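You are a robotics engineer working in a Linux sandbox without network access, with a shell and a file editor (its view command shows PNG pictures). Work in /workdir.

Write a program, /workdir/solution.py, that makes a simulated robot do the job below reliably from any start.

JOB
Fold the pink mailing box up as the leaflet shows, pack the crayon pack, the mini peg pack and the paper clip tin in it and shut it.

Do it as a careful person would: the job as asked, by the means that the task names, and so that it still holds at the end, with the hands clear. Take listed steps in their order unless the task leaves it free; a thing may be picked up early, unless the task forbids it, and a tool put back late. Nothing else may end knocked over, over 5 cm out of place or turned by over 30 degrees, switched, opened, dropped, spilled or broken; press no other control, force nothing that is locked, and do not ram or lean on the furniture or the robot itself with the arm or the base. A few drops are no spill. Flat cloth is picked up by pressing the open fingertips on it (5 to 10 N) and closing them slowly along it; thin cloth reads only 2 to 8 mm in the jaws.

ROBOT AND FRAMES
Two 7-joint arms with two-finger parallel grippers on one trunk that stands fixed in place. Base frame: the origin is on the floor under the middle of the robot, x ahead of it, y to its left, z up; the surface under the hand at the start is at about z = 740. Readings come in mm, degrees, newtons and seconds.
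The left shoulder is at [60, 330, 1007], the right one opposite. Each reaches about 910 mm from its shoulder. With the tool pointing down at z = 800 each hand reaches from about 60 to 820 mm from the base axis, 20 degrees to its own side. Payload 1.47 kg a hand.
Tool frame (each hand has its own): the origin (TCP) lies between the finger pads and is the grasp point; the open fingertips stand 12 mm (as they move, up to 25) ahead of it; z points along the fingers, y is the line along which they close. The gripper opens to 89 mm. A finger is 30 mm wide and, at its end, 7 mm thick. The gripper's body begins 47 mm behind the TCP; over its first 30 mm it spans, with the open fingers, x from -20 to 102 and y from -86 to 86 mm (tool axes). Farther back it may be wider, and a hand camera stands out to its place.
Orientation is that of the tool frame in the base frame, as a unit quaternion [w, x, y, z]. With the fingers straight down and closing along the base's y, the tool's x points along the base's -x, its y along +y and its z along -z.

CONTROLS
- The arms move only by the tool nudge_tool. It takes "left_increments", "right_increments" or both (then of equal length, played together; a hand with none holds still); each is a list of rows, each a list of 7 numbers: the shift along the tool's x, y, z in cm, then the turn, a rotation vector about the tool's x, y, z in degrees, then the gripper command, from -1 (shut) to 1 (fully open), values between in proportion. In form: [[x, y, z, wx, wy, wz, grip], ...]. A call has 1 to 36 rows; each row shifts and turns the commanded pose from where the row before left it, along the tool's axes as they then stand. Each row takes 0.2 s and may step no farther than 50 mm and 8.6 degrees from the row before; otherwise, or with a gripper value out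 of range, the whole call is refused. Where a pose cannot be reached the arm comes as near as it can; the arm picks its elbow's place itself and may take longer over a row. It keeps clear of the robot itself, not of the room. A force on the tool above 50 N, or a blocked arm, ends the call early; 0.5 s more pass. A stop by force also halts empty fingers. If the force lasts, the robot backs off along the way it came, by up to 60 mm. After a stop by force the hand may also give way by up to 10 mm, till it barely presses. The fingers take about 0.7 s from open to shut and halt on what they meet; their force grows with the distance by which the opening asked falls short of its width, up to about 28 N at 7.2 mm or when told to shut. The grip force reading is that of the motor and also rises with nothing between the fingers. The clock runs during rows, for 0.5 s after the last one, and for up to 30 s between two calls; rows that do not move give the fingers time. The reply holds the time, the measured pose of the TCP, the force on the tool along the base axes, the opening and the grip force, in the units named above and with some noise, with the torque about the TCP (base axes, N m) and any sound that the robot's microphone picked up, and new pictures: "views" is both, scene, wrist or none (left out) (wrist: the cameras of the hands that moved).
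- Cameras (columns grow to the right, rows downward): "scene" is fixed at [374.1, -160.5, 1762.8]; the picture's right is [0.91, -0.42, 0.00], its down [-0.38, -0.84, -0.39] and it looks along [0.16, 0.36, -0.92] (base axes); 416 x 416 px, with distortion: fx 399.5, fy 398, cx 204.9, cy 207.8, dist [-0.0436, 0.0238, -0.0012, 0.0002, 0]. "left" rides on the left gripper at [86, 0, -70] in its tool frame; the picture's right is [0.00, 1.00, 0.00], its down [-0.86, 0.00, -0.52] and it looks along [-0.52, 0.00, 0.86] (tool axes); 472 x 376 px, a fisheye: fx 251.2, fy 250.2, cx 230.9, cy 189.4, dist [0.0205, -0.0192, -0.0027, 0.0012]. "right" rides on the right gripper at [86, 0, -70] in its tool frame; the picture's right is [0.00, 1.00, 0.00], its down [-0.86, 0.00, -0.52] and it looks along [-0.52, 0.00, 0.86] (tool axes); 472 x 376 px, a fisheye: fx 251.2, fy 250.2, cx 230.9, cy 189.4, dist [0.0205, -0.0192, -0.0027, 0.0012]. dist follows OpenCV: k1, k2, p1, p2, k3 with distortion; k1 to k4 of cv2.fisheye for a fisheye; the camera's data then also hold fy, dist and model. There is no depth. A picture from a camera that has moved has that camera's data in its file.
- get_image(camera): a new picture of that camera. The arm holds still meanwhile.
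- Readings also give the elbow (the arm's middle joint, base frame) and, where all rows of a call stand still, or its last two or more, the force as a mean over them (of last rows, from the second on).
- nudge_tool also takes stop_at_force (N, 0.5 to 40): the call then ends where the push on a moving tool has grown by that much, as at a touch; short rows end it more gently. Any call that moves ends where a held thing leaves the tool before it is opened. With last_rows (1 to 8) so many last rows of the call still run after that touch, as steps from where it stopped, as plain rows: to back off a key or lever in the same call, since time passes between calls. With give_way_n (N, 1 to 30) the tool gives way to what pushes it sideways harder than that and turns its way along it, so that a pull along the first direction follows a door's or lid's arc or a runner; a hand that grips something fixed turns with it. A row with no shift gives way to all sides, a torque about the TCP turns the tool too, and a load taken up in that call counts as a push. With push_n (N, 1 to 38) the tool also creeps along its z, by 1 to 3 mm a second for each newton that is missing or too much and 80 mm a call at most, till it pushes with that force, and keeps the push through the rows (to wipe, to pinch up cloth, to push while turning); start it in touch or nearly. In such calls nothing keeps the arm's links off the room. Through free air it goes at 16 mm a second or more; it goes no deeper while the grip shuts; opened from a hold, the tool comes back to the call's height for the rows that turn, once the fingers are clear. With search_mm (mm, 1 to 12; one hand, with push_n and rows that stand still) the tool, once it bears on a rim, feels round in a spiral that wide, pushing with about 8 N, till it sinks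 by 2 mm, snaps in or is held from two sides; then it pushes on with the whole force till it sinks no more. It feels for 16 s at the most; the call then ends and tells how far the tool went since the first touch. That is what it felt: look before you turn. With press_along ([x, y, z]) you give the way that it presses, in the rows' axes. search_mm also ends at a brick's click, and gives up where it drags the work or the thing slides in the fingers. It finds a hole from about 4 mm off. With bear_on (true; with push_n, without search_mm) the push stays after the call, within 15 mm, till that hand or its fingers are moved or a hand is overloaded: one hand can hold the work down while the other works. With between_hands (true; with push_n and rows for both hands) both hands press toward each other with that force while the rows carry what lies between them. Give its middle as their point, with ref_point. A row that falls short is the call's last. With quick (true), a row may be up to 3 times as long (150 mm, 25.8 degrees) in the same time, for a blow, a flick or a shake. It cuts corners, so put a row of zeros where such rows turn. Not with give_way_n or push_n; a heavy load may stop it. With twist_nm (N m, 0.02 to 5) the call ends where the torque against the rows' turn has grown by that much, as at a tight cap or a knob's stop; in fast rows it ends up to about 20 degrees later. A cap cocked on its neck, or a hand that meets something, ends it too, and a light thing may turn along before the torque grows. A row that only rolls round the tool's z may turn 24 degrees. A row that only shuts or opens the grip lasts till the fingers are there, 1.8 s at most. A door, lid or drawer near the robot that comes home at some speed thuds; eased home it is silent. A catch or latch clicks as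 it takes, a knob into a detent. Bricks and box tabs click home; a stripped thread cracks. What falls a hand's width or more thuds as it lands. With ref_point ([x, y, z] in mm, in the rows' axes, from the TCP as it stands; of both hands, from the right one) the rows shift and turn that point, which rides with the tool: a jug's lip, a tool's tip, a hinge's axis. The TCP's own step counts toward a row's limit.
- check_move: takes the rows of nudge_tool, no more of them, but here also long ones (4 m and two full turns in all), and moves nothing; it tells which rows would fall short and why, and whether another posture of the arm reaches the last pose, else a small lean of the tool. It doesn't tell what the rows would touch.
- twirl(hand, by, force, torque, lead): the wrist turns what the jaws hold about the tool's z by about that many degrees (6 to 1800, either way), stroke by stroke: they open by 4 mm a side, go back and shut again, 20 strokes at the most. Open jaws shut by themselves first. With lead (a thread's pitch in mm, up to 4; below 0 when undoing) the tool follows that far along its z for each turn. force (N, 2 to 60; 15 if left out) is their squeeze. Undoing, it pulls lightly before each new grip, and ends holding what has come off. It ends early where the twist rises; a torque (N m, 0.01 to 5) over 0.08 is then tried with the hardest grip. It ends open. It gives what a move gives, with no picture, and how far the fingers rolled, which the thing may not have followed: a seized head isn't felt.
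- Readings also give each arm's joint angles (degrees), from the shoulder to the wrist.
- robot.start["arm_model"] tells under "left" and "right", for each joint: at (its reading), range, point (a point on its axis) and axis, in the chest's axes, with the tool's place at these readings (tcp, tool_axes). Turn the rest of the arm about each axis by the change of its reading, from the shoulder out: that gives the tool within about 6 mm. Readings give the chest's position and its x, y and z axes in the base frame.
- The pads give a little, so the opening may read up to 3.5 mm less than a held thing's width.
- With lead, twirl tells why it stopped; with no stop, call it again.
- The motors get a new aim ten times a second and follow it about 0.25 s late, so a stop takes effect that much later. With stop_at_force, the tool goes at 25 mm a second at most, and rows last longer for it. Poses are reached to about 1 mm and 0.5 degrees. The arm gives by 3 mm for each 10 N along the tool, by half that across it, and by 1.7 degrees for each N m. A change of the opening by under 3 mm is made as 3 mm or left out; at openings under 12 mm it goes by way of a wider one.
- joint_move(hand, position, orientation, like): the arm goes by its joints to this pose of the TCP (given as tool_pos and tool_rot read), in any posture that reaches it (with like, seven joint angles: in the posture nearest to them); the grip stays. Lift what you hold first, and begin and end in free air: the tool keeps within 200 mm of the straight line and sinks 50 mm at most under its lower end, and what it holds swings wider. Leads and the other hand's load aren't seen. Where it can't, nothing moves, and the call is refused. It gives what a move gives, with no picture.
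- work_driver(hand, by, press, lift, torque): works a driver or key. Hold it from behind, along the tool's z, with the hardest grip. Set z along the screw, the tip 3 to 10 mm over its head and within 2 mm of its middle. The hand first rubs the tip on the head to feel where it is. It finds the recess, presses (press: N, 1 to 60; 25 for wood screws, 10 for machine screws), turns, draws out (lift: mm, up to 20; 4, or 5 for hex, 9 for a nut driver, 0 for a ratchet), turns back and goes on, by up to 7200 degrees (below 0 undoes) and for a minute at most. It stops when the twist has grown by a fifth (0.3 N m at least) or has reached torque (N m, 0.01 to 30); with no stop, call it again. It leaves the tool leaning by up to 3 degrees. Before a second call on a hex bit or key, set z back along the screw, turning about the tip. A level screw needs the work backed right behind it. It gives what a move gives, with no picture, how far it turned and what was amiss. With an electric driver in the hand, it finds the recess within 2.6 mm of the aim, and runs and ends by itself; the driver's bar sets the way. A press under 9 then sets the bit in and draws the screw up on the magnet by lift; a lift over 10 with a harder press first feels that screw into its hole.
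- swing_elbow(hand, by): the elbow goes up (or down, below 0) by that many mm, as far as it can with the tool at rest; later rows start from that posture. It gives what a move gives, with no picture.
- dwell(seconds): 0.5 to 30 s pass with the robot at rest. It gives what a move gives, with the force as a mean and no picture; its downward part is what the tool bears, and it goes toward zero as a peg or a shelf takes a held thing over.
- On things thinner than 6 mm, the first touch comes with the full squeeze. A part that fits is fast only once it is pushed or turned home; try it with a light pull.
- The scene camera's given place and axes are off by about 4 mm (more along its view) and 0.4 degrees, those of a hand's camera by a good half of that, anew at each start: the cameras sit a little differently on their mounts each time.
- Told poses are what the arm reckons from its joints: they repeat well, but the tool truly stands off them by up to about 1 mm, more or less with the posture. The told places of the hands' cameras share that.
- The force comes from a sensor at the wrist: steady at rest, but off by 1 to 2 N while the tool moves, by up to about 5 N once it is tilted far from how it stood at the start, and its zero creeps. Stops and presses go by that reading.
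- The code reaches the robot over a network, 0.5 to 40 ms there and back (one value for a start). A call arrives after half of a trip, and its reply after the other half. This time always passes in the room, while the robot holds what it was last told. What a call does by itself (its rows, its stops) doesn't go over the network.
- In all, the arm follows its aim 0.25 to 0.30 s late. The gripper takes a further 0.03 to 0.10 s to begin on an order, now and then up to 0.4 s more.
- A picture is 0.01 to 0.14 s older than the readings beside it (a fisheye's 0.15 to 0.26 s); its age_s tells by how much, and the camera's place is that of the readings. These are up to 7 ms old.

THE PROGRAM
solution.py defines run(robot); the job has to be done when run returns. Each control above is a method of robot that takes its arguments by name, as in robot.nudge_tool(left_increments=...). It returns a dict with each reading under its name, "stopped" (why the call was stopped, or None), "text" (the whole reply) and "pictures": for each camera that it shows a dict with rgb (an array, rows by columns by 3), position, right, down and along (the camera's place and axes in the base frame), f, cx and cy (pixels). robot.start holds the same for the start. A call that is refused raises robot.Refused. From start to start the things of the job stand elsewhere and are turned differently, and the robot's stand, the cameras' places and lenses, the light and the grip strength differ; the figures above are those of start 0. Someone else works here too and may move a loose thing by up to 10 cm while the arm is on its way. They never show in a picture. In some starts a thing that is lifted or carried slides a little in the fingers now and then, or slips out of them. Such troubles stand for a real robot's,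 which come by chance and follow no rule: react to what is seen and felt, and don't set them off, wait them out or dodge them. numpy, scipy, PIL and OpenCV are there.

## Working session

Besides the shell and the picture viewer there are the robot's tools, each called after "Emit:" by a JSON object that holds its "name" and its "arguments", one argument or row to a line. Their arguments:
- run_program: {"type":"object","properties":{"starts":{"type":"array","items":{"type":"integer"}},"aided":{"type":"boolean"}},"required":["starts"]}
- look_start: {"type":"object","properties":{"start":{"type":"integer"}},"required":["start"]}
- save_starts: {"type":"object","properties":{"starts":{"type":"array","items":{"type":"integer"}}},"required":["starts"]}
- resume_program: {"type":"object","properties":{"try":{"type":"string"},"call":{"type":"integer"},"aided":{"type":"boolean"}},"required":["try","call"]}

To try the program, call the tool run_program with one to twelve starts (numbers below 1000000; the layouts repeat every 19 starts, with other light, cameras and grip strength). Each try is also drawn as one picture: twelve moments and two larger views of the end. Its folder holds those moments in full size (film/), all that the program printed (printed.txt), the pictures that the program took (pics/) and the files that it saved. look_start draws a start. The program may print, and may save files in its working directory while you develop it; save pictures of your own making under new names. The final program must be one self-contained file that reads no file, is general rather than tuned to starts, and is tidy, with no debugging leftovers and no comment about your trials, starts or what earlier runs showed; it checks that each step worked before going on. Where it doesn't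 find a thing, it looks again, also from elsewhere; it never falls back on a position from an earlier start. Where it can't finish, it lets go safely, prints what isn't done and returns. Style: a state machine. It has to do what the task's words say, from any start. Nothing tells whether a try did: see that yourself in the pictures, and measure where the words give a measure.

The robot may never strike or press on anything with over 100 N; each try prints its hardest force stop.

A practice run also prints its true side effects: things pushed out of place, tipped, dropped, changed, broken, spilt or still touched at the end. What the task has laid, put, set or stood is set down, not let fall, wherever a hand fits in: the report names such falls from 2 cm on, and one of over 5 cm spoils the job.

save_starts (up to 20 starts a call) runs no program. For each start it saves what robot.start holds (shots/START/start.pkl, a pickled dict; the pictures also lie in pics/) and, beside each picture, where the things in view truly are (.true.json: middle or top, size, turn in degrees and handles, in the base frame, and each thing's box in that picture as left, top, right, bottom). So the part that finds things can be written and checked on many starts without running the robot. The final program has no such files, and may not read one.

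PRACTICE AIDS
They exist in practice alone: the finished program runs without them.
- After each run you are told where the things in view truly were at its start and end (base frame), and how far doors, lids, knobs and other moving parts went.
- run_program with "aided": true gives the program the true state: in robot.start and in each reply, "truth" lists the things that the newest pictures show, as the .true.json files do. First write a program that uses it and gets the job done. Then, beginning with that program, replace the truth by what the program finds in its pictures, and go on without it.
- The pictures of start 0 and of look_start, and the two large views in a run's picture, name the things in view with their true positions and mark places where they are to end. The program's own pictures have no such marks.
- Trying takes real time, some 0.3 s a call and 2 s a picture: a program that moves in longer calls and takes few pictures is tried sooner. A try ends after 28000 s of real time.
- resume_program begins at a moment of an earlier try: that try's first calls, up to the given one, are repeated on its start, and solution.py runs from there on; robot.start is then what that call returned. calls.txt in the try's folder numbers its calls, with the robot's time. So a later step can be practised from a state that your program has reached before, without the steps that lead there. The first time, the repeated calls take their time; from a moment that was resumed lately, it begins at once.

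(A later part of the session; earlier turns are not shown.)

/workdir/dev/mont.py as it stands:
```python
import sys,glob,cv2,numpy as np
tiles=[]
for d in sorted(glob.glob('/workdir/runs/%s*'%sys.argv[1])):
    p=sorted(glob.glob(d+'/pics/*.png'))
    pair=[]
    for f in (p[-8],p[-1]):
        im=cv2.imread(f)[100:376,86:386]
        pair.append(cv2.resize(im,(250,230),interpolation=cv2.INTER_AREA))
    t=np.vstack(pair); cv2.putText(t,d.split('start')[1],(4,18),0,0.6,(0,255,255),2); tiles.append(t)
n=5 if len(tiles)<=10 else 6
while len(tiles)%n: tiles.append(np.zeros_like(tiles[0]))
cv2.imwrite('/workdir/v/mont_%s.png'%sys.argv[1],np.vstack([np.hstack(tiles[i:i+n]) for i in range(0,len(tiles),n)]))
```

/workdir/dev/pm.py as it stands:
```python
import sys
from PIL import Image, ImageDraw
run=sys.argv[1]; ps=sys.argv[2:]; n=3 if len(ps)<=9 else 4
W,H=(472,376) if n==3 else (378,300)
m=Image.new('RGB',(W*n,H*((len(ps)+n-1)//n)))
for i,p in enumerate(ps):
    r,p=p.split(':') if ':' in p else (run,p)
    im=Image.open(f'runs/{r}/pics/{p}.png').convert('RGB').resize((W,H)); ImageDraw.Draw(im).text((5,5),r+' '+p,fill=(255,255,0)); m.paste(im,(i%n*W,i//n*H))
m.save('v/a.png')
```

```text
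truly, at the end (base frame, mm): pink mailing box middle [473.0, -43.0, 741.0], turned -2.0 degrees; pink mailing box wall top middle [471.0, -107.0, 794.0], turned to 91.7 degrees (shut 90.0, open 0.0); pink mailing box front wall middle [471.0, -110.0, 768.0], turned to 89.5 degrees (shut 90.0, open 0.0); pink mailing box lid flap middle [472.0, -98.0, 778.0], turned to 89.2 degrees (shut 90.0, open 0.0); pink mailing box inner wall middle [471.0, -103.0, 768.0], turned to 87.5 degrees (shut 90.0, open 0.0); pink mailing box right front ear middle [528.0, -108.0, 768.0], turned to 89.6 degrees (shut 90.0, open 0.0); pink mailing box lid middle [473.0, -36.0, 797.0], turned to 90.2 degrees (shut 90.0, open 0.0); pink mailing box left lid wing middle [392.0, -37.0, 777.0], turned to 90.8 degrees (shut 90.0, open 0.0); pink mailing box left side middle [387.0, -41.0, 768.0], turned to 90.3 degrees (shut 90.0, open 0.0); pink mailing box right lid wing middle [554.0, -42.0, 778.0], turned to 94.6 degrees (shut 90.0, open 0.0); pink mailing box back wall middle [475.0, 24.0, 768.0], turned to 87.4 degrees (shut 90.0, open 0.0); pink mailing box right side middle [560.0, -46.0, 768.0], turned to 89.9 degrees (shut 90.0, open 0.0); pink mailing box right back ear middle [532.0, 18.0, 768.0], turned to 89.5 degrees (shut 90.0, open 0.0)
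truly, parts that move: pink mailing box left side turns from 90 (shut) to 0 (open) degrees: -0 at the start, -0 to 136.4 on the way, 90.3 at the end; pink mailing box left front ear turns from 90 (shut) to 0 (open) degrees: -0 at the start, -3.7 to 147.3 on the way, 89.6 at the end; pink mailing box right front ear turns from 90 (shut) to 0 (open) degrees: -0 at the start, -2.3 to 144.3 on the way, 89.6 at the end; pink mailing box left back ear turns from 90 (shut) to 0 (open) degrees: 0 at the start, -3.7 to 159.3 on the way, 89.5 at the end; pink mailing box right side turns from 90 (shut) to 0 (open) degrees: -0 at the start, -0 to 135.6 on the way, 89.9 at the end; pink mailing box left lid wing turns from 90 (shut) to 0 (open) degrees: 0 at the start, 0 to 155.6 on the way, 90.8 at the end; pink mailing box front wall turns from 90 (shut) to 0 (open) degrees: -0 at the start, -0.1 to 91.1 on the way, 89.5 at the end; pink mailing box back wall turns from 90 (shut) to 0 (open) degrees: -0 at the start, -1.4 to 90.5 on the way, 87.4 at the end
Could not fold the first side up: the box is not where it was.
Could not pack the things: the mini peg pack is not in the fingers.
The box is folded, packed and shut.

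start 183: the program ran to its end; ended at 821 s after 382 calls; force stops 0; side effects: none; picture: runs/114_start183/film.png
truly, at the start (base frame, mm): pink mailing box middle [487.0, 77.0, 741.0], turned 23.0 degrees; crayon pack middle [574.0, -441.0, 748.0], turned 130.0 degrees; pink mailing box inside top [486.0, 79.0, 743.0], turned 23.0 degrees; mini peg pack middle [645.0, 289.0, 748.0], turned -145.0 degrees; paper clip tin middle [749.0, -334.0, 748.0], turned -139.0 degrees; pink mailing box right side middle [591.0, 121.0, 741.0], turned to -0.0 degrees (shut 90.0, open 0.0); pink mailing box right back ear middle [555.0, 206.0, 741.0], turned to 0.0 degrees (shut 90.0, open 0.0); pink mailing box right front ear middle [627.0, 36.0, 741.0], turned to -0.0 degrees (shut 90.0, open 0.0); pink mailing box right lid wing middle [509.0, 287.0, 741.0], turned to 0.0 degrees (shut 90.0, open 0.0); pink mailing box back wall middle [450.0, 163.0, 741.0], turned to -0.0 degrees (shut 90.0, open 0.0); box leaflet middle [786.0, -36.0, 873.0], turned -83.0 degrees; pink mailing box front wall middle [523.0, -9.0, 741.0], turned to -0.0 degrees (shut 90.0, open 0.0); pink mailing box lid middle [416.0, 244.0, 741.0], turned to -0.0 degrees (shut 90.0, open 0.0); pink mailing box wall top middle [534.0, -36.0, 741.0], turned to -0.0 degrees (shut 90.0, open 0.0); pink mailing box left front ear middle [418.0, -52.0, 741.0], turned to -0.0 degrees (shut 90.0, open 0.0); pink mailing box inner wall middle [546.0, -63.0, 741.0], turned to -0.0 degrees (shut 90.0, open 0.0)
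truly, at the end (base frame, mm): pink mailing box middle [479.0, -42.0, 741.0], turned -1.0 degrees; pink mailing box wall top middle [478.0, -106.0, 795.0], turned to 89.9 degrees (shut 90.0, open 0.0); pink mailing box front wall middle [478.0, -109.0, 768.0], turned to 89.5 degrees (shut 90.0, open 0.0); pink mailing box inner wall middle [478.0, -102.0, 768.0], turned to 89.4 degrees (shut 90.0, open 0.0); pink mailing box lid flap middle [478.0, -97.0, 772.0], turned to 87.2 degrees (shut 90.0, open 0.0); pink mailing box right front ear middle [535.0, -107.0, 768.0], turned to 89.6 degrees (shut 90.0, open 0.0); pink mailing box lid middle [479.0, -35.0, 794.0], turned to 92.4 degrees (shut 90.0, open 0.0); pink mailing box left side middle [393.0, -41.0, 768.0], turned to 90.7 degrees (shut 90.0, open 0.0); pink mailing box back wall middle [480.0, 26.0, 768.0], turned to 87.6 degrees (shut 90.0, open 0.0); pink mailing box right lid wing middle [560.0, -40.0, 775.0], turned to 91.3 degrees (shut 90.0, open 0.0); pink mailing box right side middle [566.0, -44.0, 768.0], turned to 89.3 degrees (shut 90.0, open 0.0); pink mailing box right back ear middle [537.0, 20.0, 768.0], turned to 89.4 degrees (shut 90.0, open 0.0)
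truly, parts that move: pink mailing box right side turns from 90 (shut) to 0 (open) degrees: -0 at the start, -0 to 135.8 on the way, 89.3 at the end; pink mailing box right back ear turns from 90 (shut) to 0 (open) degrees: 0 at the start, -2.7 to 156.7 on the way, 89.4 at the end; pink mailing box right front ear turns from 90 (shut) to 0 (open) degrees: -0 at the start, -2.7 to 147.7 on the way, 89.6 at the end; pink mailing box right lid wing turns from 90 (shut) to 0 (open) degrees: 0 at the start, 0 to 157.3 on the way, 91.3 at the end; pink mailing box back wall turns from 90 (shut) to 0 (open) degrees: -0 at the start, -1.4 to 90.5 on the way, 87.6 at the end; pink mailing box front wall turns from 90 (shut) to 0 (open) degrees: -0 at the start, -0.2 to 90.7 on the way, 89.5 at the end; pink mailing box lid turns from 90 (shut) to 0 (open) degrees: -0 at the start, -0.3 to 92.4 on the way, 92.4 at the end; pink mailing box wall top turns from 90 (shut) to 0 (open) degrees: -0 at the start, -0.8 to 91.7 on the way, 89.9 at the end
The box is folded, packed and shut.

start 184: the program ran to its end; ended at 863 s after 399 calls; force stops 0; side effects: none; picture: runs/114_start184/film.png
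truly, at the start (base frame, mm): pink mailing box middle [467.0, -1.0, 741.0], turned 107.0 degrees; crayon pack middle [670.0, -227.0, 748.0], turned -103.0 degrees; pink mailing box inside top [466.0, -1.0, 743.0], turned 107.0 degrees; mini peg pack middle [730.0, 276.0, 748.0], turned -81.0 degrees; paper clip tin middle [743.0, -54.0, 748.0], turned 173.0 degrees; pink mailing box right front ear middle [524.0, 134.0, 741.0], turned to -0.0 degrees (shut 90.0, open 0.0); pink mailing box right side middle [435.0, 107.0, 741.0], turned to -0.0 degrees (shut 90.0, open 0.0); pink mailing box inner wall middle [614.0, 43.0, 741.0], turned to -0.0 degrees (shut 90.0, open 0.0); pink mailing box wall top middle [585.0, 34.0, 741.0], turned to -0.0 degrees (shut 90.0, open 0.0); pink mailing box front wall middle [557.0, 26.0, 741.0], turned to -0.0 degrees (shut 90.0, open 0.0); pink mailing box left back ear middle [411.0, -136.0, 741.0], turned to 0.0 degrees (shut 90.0, open 0.0); pink mailing box left lid wing middle [320.0, -151.0, 741.0], turned to 0.0 degrees (shut 90.0, open 0.0); pink mailing box left side middle [500.0, -109.0, 741.0], turned to -0.0 degrees (shut 90.0, open 0.0); pink mailing box right back ear middle [346.0, 81.0, 741.0], turned to 0.0 degrees (shut 90.0, open 0.0); pink mailing box back wall middle [378.0, -28.0, 741.0], turned to -0.0 degrees (shut 90.0, open 0.0); pink mailing box lid middle [294.0, -53.0, 741.0], turned to -0.0 degrees (shut 90.0, open 0.0)
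truly, at the end (base frame, mm): pink mailing box middle [479.0, -41.0, 741.0], turned 1.0 degrees; pink mailing box wall top middle [480.0, -105.0, 795.0], turned to 89.2 degrees (shut 90.0, open 0.0); pink mailing box front wall middle [480.0, -108.0, 768.0], turned to 89.5 degrees (shut 90.0, open 0.0); pink mailing box lid flap middle [480.0, -97.0, 775.0], turned to 88.2 degrees (shut 90.0, open 0.0); pink mailing box inner wall middle [480.0, -101.0, 768.0], turned to 90.0 degrees (shut 90.0, open 0.0); pink mailing box right front ear middle [538.0, -104.0, 768.0], turned to 89.6 degrees (shut 90.0, open 0.0); pink mailing box lid middle [479.0, -34.0, 796.0], turned to 91.4 degrees (shut 90.0, open 0.0); pink mailing box left side middle [393.0, -42.0, 768.0], turned to 90.7 degrees (shut 90.0, open 0.0); pink mailing box back wall middle [479.0, 26.0, 768.0], turned to 87.5 degrees (shut 90.0, open 0.0); pink mailing box right lid wing middle [560.0, -37.0, 776.0], turned to 93.1 degrees (shut 90.0, open 0.0); pink mailing box right side middle [566.0, -40.0, 768.0], turned to 89.2 degrees (shut 90.0, open 0.0); pink mailing box right back ear middle [536.0, 23.0, 768.0], turned to 89.4 degrees (shut 90.0, open 0.0)
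truly, parts that move: pink mailing box right front ear turns from 90 (shut) to 0 (open) degrees: -0 at the start, -4.4 to 149.6 on the way, 89.6 at the end; pink mailing box right side turns from 90 (shut) to 0 (open) degrees: -0 at the start, -0 to 136.7 on the way, 89.2 at the end; pink mailing box inner wall turns from 90 (shut) to 0 (open) degrees: -0 at the start, -0 to 138.9 on the way, 90 at the end; pink mailing box wall top turns from 90 (shut) to 0 (open) degrees: -0 at the start, -0 to 91.3 on the way, 89.2 at the end; pink mailing box front wall turns from 90 (shut) to 0 (open) degrees: -0 at the start, -0.1 to 90.8 on the way, 89.5 at the end; pink mailing box left back ear turns from 90 (shut) to 0 (open) degrees: 0 at the start, -4.5 to 158.4 on the way, 89.5 at the end; pink mailing box left lid wing turns from 90 (shut) to 0 (open) degrees: 0 at the start, 0 to 160.9 on the way, 94 at the end; pink mailing box left side turns from 90 (shut) to 0 (open) degrees: -0 at the start, -0 to 136.8 on the way, 90.7 at the end
The box is folded, packed and shut.

start 185: the program ran to its end; ended at 836 s after 386 calls; force stops 0; side effects: none; picture: runs/114_start185/film.png
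truly, at the start (base frame, mm): pink mailing box middle [634.0, 71.0, 741.0], turned 102.0 degrees; crayon pack middle [671.0, -168.0, 748.0], turned 38.0 degrees; pink mailing box inside top [633.0, 71.0, 743.0], turned 102.0 degrees; mini peg pack middle [587.0, 368.0, 748.0], turned 28.0 degrees; paper clip tin middle [610.0, -335.0, 748.0], turned 115.0 degrees; pink mailing box left lid wing middle [475.0, -66.0, 741.0], turned to 0.0 degrees (shut 90.0, open 0.0); pink mailing box left back ear middle [567.0, -58.0, 741.0], turned to 0.0 degrees (shut 90.0, open 0.0); pink mailing box lid flap middle [375.0, 17.0, 741.0], turned to 0.0 degrees (shut 90.0, open 0.0); pink mailing box right lid wing middle [433.0, 133.0, 741.0], turned to 0.0 degrees (shut 90.0, open 0.0); pink mailing box lid middle [457.0, 34.0, 741.0], turned to -0.0 degrees (shut 90.0, open 0.0); pink mailing box right back ear middle [521.0, 163.0, 741.0], turned to 0.0 degrees (shut 90.0, open 0.0); pink mailing box back wall middle [543.0, 52.0, 741.0], turned to -0.0 degrees (shut 90.0, open 0.0); pink mailing box left side middle [658.0, -39.0, 741.0], turned to -0.0 degrees (shut 90.0, open 0.0); pink mailing box right side middle [611.0, 182.0, 741.0], turned to -0.0 degrees (shut 90.0, open 0.0); pink mailing box right front ear middle [702.0, 201.0, 741.0], turned to -0.0 degrees (shut 90.0, open 0.0); pink mailing box left front ear middle [748.0, -20.0, 741.0], turned to -0.0 degrees (shut 90.0, open 0.0)
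truly, at the end (base frame, mm): pink mailing box middle [481.0, -43.0, 741.0], turned -2.0 degrees; pink mailing box wall top middle [479.0, -107.0, 794.0], turned to 90.6 degrees (shut 90.0, open 0.0); pink mailing box front wall middle [479.0, -110.0, 768.0], turned to 89.5 degrees (shut 90.0, open 0.0); pink mailing box lid flap middle [479.0, -99.0, 776.0], turned to 88.5 degrees (shut 90.0, open 0.0); pink mailing box inner wall middle [479.0, -103.0, 768.0], turned to 88.6 degrees (shut 90.0, open 0.0); pink mailing box right front ear middle [536.0, -109.0, 768.0], turned to 89.6 degrees (shut 90.0, open 0.0); pink mailing box lid middle [481.0, -36.0, 796.0], turned to 91.0 degrees (shut 90.0, open 0.0); pink mailing box left side middle [394.0, -40.0, 768.0], turned to 89.4 degrees (shut 90.0, open 0.0); pink mailing box back wall middle [484.0, 24.0, 768.0], turned to 87.5 degrees (shut 90.0, open 0.0); pink mailing box right lid wing middle [562.0, -43.0, 776.0], turned to 93.2 degrees (shut 90.0, open 0.0); pink mailing box right side middle [567.0, -47.0, 768.0], turned to 90.6 degrees (shut 90.0, open 0.0); pink mailing box right back ear middle [540.0, 18.0, 768.0], turned to 89.5 degrees (shut 90.0, open 0.0)
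truly, parts that move: pink mailing box left lid wing turns from 90 (shut) to 0 (open) degrees: 0 at the start, 0 to 156.1 on the way, 90.9 at the end; pink mailing box left back ear turns from 90 (shut) to 0 (open) degrees: 0 at the start, -1.9 to 157.6 on the way, 89.4 at the end; pink mailing box lid flap turns from 90 (shut) to 0 (open) degrees: 0 at the start, 0 to 99.8 on the way, 88.5 at the end; pink mailing box right lid wing turns from 90 (shut) to 0 (open) degrees: 0 at the start, 0 to 159.9 on the way, 93.2 at the end; pink mailing box lid turns from 90 (shut) to 0 (open) degrees: -0 at the start, -0.3 to 91 on the way, 91 at the end; pink mailing box right back ear turns from 90 (shut) to 0 (open) degrees: 0 at the start, -2 to 166.7 on the way, 89.5 at the end; pink mailing box back wall turns from 90 (shut) to 0 (open) degrees: -0 at the start, -1.5 to 90.5 on the way, 87.5 at the end; pink mailing box left side turns from 90 (shut) to 0 (open) degrees: -0 at the start, -0 to 135.3 on the way, 89.4 at the end
The box is folded, packed and shut.

start 186: the program ran to its end; ended at 862 s after 402 calls; force stops 0; side effects: none; picture: runs/114_start186/film.png
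truly, at the start (base frame, mm): pink mailing box middle [594.0, 40.0, 741.0], turned 84.0 degrees; crayon pack middle [647.0, -191.0, 748.0], turned 109.0 degrees; pink mailing box inside top [592.0, 40.0, 743.0], turned 84.0 degrees; mini peg pack middle [558.0, 456.0, 748.0], turned -173.0 degrees; paper clip tin middle [742.0, -159.0, 748.0], turned -10.0 degrees; pink mailing box left back ear middle [490.0, -62.0, 741.0], turned to 0.0 degrees (shut 90.0, open 0.0); pink mailing box left lid wing middle [400.0, -41.0, 741.0], turned to 0.0 degrees (shut 90.0, open 0.0); pink mailing box left side middle [582.0, -72.0, 741.0], turned to -0.0 degrees (shut 90.0, open 0.0); pink mailing box right lid wing middle [422.0, 162.0, 741.0], turned to 0.0 degrees (shut 90.0, open 0.0); pink mailing box right back ear middle [515.0, 163.0, 741.0], turned to 0.0 degrees (shut 90.0, open 0.0); pink mailing box back wall middle [501.0, 50.0, 741.0], turned to -0.0 degrees (shut 90.0, open 0.0); pink mailing box lid middle [414.0, 60.0, 741.0], turned to -0.0 degrees (shut 90.0, open 0.0); pink mailing box lid flap middle [331.0, 69.0, 741.0], turned to 0.0 degrees (shut 90.0, open 0.0); pink mailing box left front ear middle [674.0, -82.0, 741.0], turned to -0.0 degrees (shut 90.0, open 0.0); pink mailing box right side middle [607.0, 153.0, 741.0], turned to -0.0 degrees (shut 90.0, open 0.0); pink mailing box front wall middle [687.0, 30.0, 741.0], turned to -0.0 degrees (shut 90.0, open 0.0)
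truly, at the end (base frame, mm): pink mailing box middle [476.0, -41.0, 741.0], turned 1.0 degrees; pink mailing box wall top middle [477.0, -104.0, 794.0], turned to 90.7 degrees (shut 90.0, open 0.0); pink mailing box front wall middle [477.0, -108.0, 768.0], turned to 89.5 degrees (shut 90.0, open 0.0); pink mailing box inner wall middle [477.0, -101.0, 768.0], turned to 88.8 degrees (shut 90.0, open 0.0); pink mailing box lid flap middle [477.0, -96.0, 772.0], turned to 86.9 degrees (shut 90.0, open 0.0); pink mailing box right front ear middle [534.0, -104.0, 768.0], turned to 89.6 degrees (shut 90.0, open 0.0); pink mailing box lid middle [476.0, -34.0, 794.0], turned to 92.6 degrees (shut 90.0, open 0.0); pink mailing box left lid wing middle [395.0, -38.0, 775.0], turned to 93.3 degrees (shut 90.0, open 0.0); pink mailing box left side middle [390.0, -42.0, 768.0], turned to 90.6 degrees (shut 90.0, open 0.0); pink mailing box back wall middle [475.0, 27.0, 768.0], turned to 87.6 degrees (shut 90.0, open 0.0); pink mailing box right lid wing middle [556.0, -36.0, 775.0], turned to 94.6 degrees (shut 90.0, open 0.0); pink mailing box right side middle [563.0, -40.0, 768.0], turned to 89.4 degrees (shut 90.0, open 0.0); pink mailing box right back ear middle [533.0, 23.0, 768.0], turned to 89.5 degrees (shut 90.0, open 0.0)
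truly, parts that move: pink mailing box left back ear turns from 90 (shut) to 0 (open) degrees: 0 at the start, -1.2 to 157.7 on the way, 89.5 at the end; pink mailing box left lid wing turns from 90 (shut) to 0 (open) degrees: 0 at the start, 0 to 159.6 on the way, 93.3 at the end; pink mailing box left side turns from 90 (shut) to 0 (open) degrees: -0 at the start, -0 to 134.9 on the way, 90.6 at the end; pink mailing box right lid wing turns from 90 (shut) to 0 (open) degrees: 0 at the start, 0 to 162.4 on the way, 94.6 at the end; pink mailing box right back ear turns from 90 (shut) to 0 (open) degrees: 0 at the start, -1.9 to 162.3 on the way, 89.5 at the end; pink mailing box back wall turns from 90 (shut) to 0 (open) degrees: -0 at the start, -1.3 to 90.6 on the way, 87.6 at the end; pink mailing box lid turns from 90 (shut) to 0 (open) degrees: -0 at the start, -0.2 to 92.6 on the way, 92.6 at the end; pink mailing box lid flap turns from 90 (shut) to 0 (open) degrees: 0 at the start, 0 to 103 on the way, 86.9 at the end
The box is folded, packed and shut.
```

```bash
cd /workdir && python3 dev/mont.py 114; cmp solution.py dev/old/final_110.py && echo "solution.py is the final"; for s in 180 182; do ls runs/114_start$s/pics/*.png | xargs -n1 basename | sed 's/.png//' | tr '\n' ' ' | cut -c 90-330; echo; ls runs/114_start$s/pics/*.png | xargs -n1 basename | sed 's/.png//' | tail -34 | tr '\n' ' '; echo; done
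```

```text
solution.py is the final
4_right 029_left 031_left 034_left 036_left 037_right 046_left 047_right 071_left 073_left 076_left 080_right 095_left 096_right 100_right 104_left 105_right 120_left 121_right 125_right 134_left 135_right 151_left 152_right 162_left 163_rig

339_right 343_right 346_right 352_left 353_right 355_left 356_right 362_left 363_right 376_right 378_right 381_right 383_right 385_right 393_right 395_right 398_right 400_right 411_right 413_right 416_right 418_right 421_left 432_left 435_right 444_right 446_right 448_right 455_left 456_right 465_left 466_right 484_right 486_right 
4_right 029_left 031_left 034_left 036_left 037_right 046_left 047_right 058_left 059_right 063_left 064_right 073_left 074_right 094_left 096_left 099_left 102_right 113_right 116_left 117_right 132_left 133_right 142_left 143_right 159_lef

360_left 361_right 363_left 364_right 371_left 372_right 385_right 387_right 389_right 399_right 403_left 415_left 416_right 419_right 421_right 425_left 433_left 436_right 438_right 442_left 454_left 458_right 460_right 462_right 464_right 473_right 475_right 477_right 484_left 485_right 494_left 495_right 513_right 515_right 
```

View /workdir/v/mont_114.png

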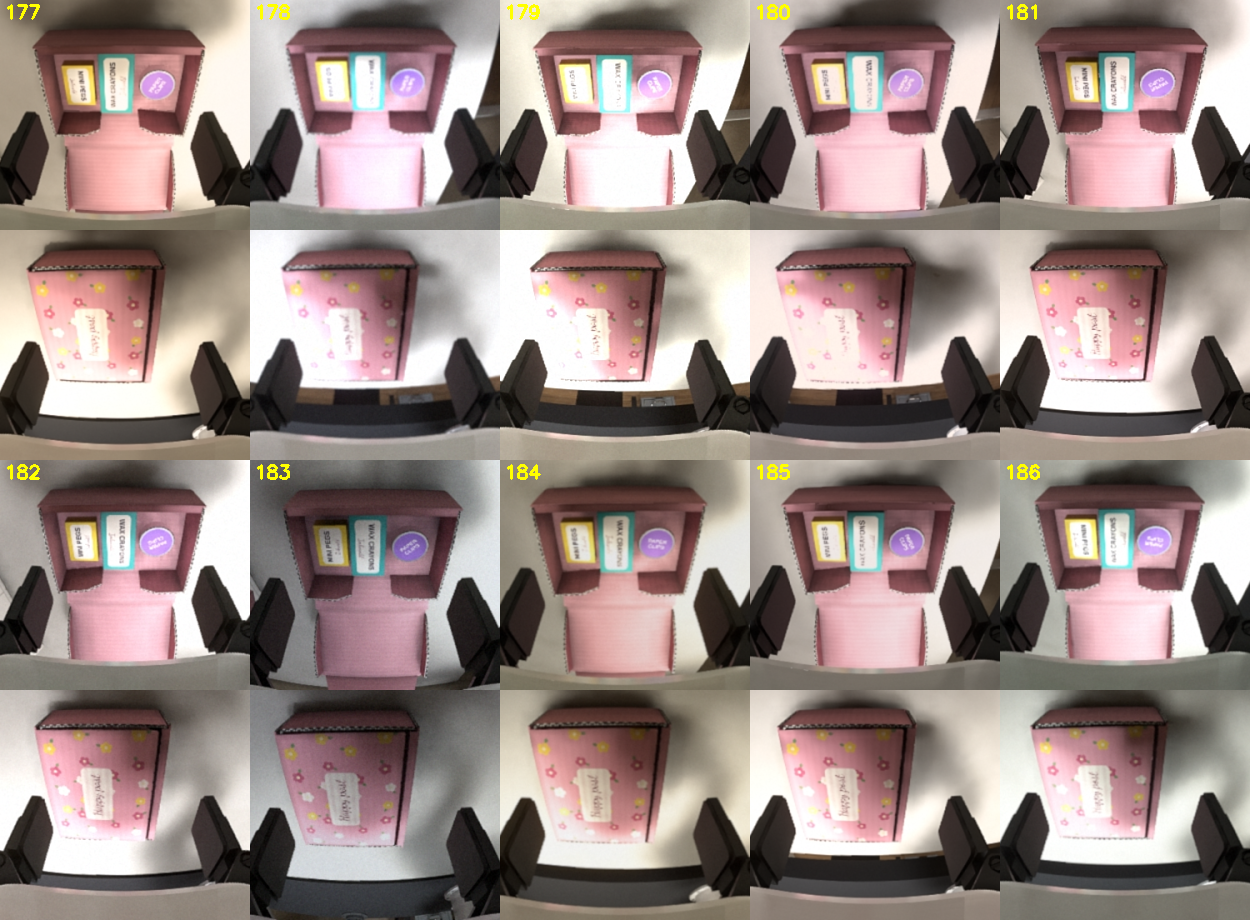

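```bash
cd /workdir && python3 dev/pm.py 114_start182 114_start180:080_right 114_start180:100_right 046_left 047_right 403_left 425_left
```

```text
(no output)
```

View /workdir/v/a.png

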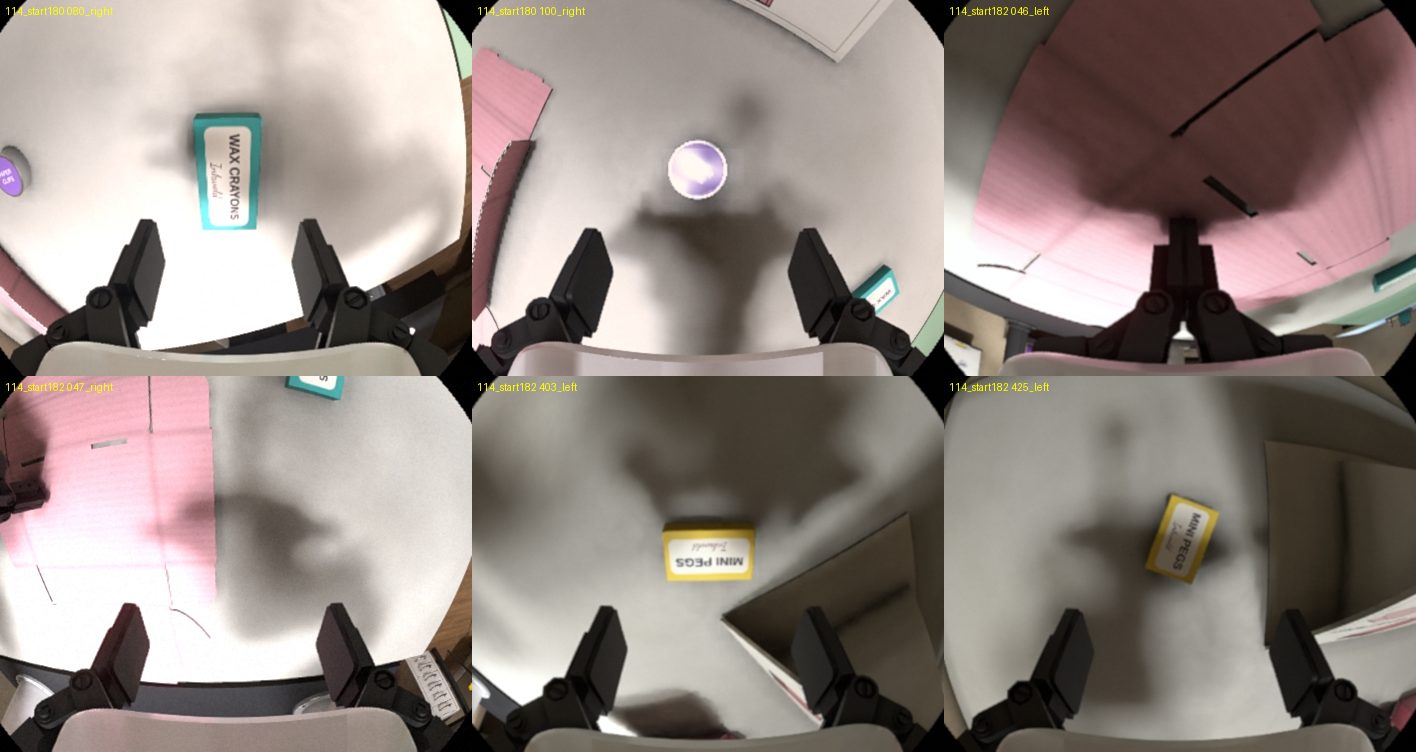

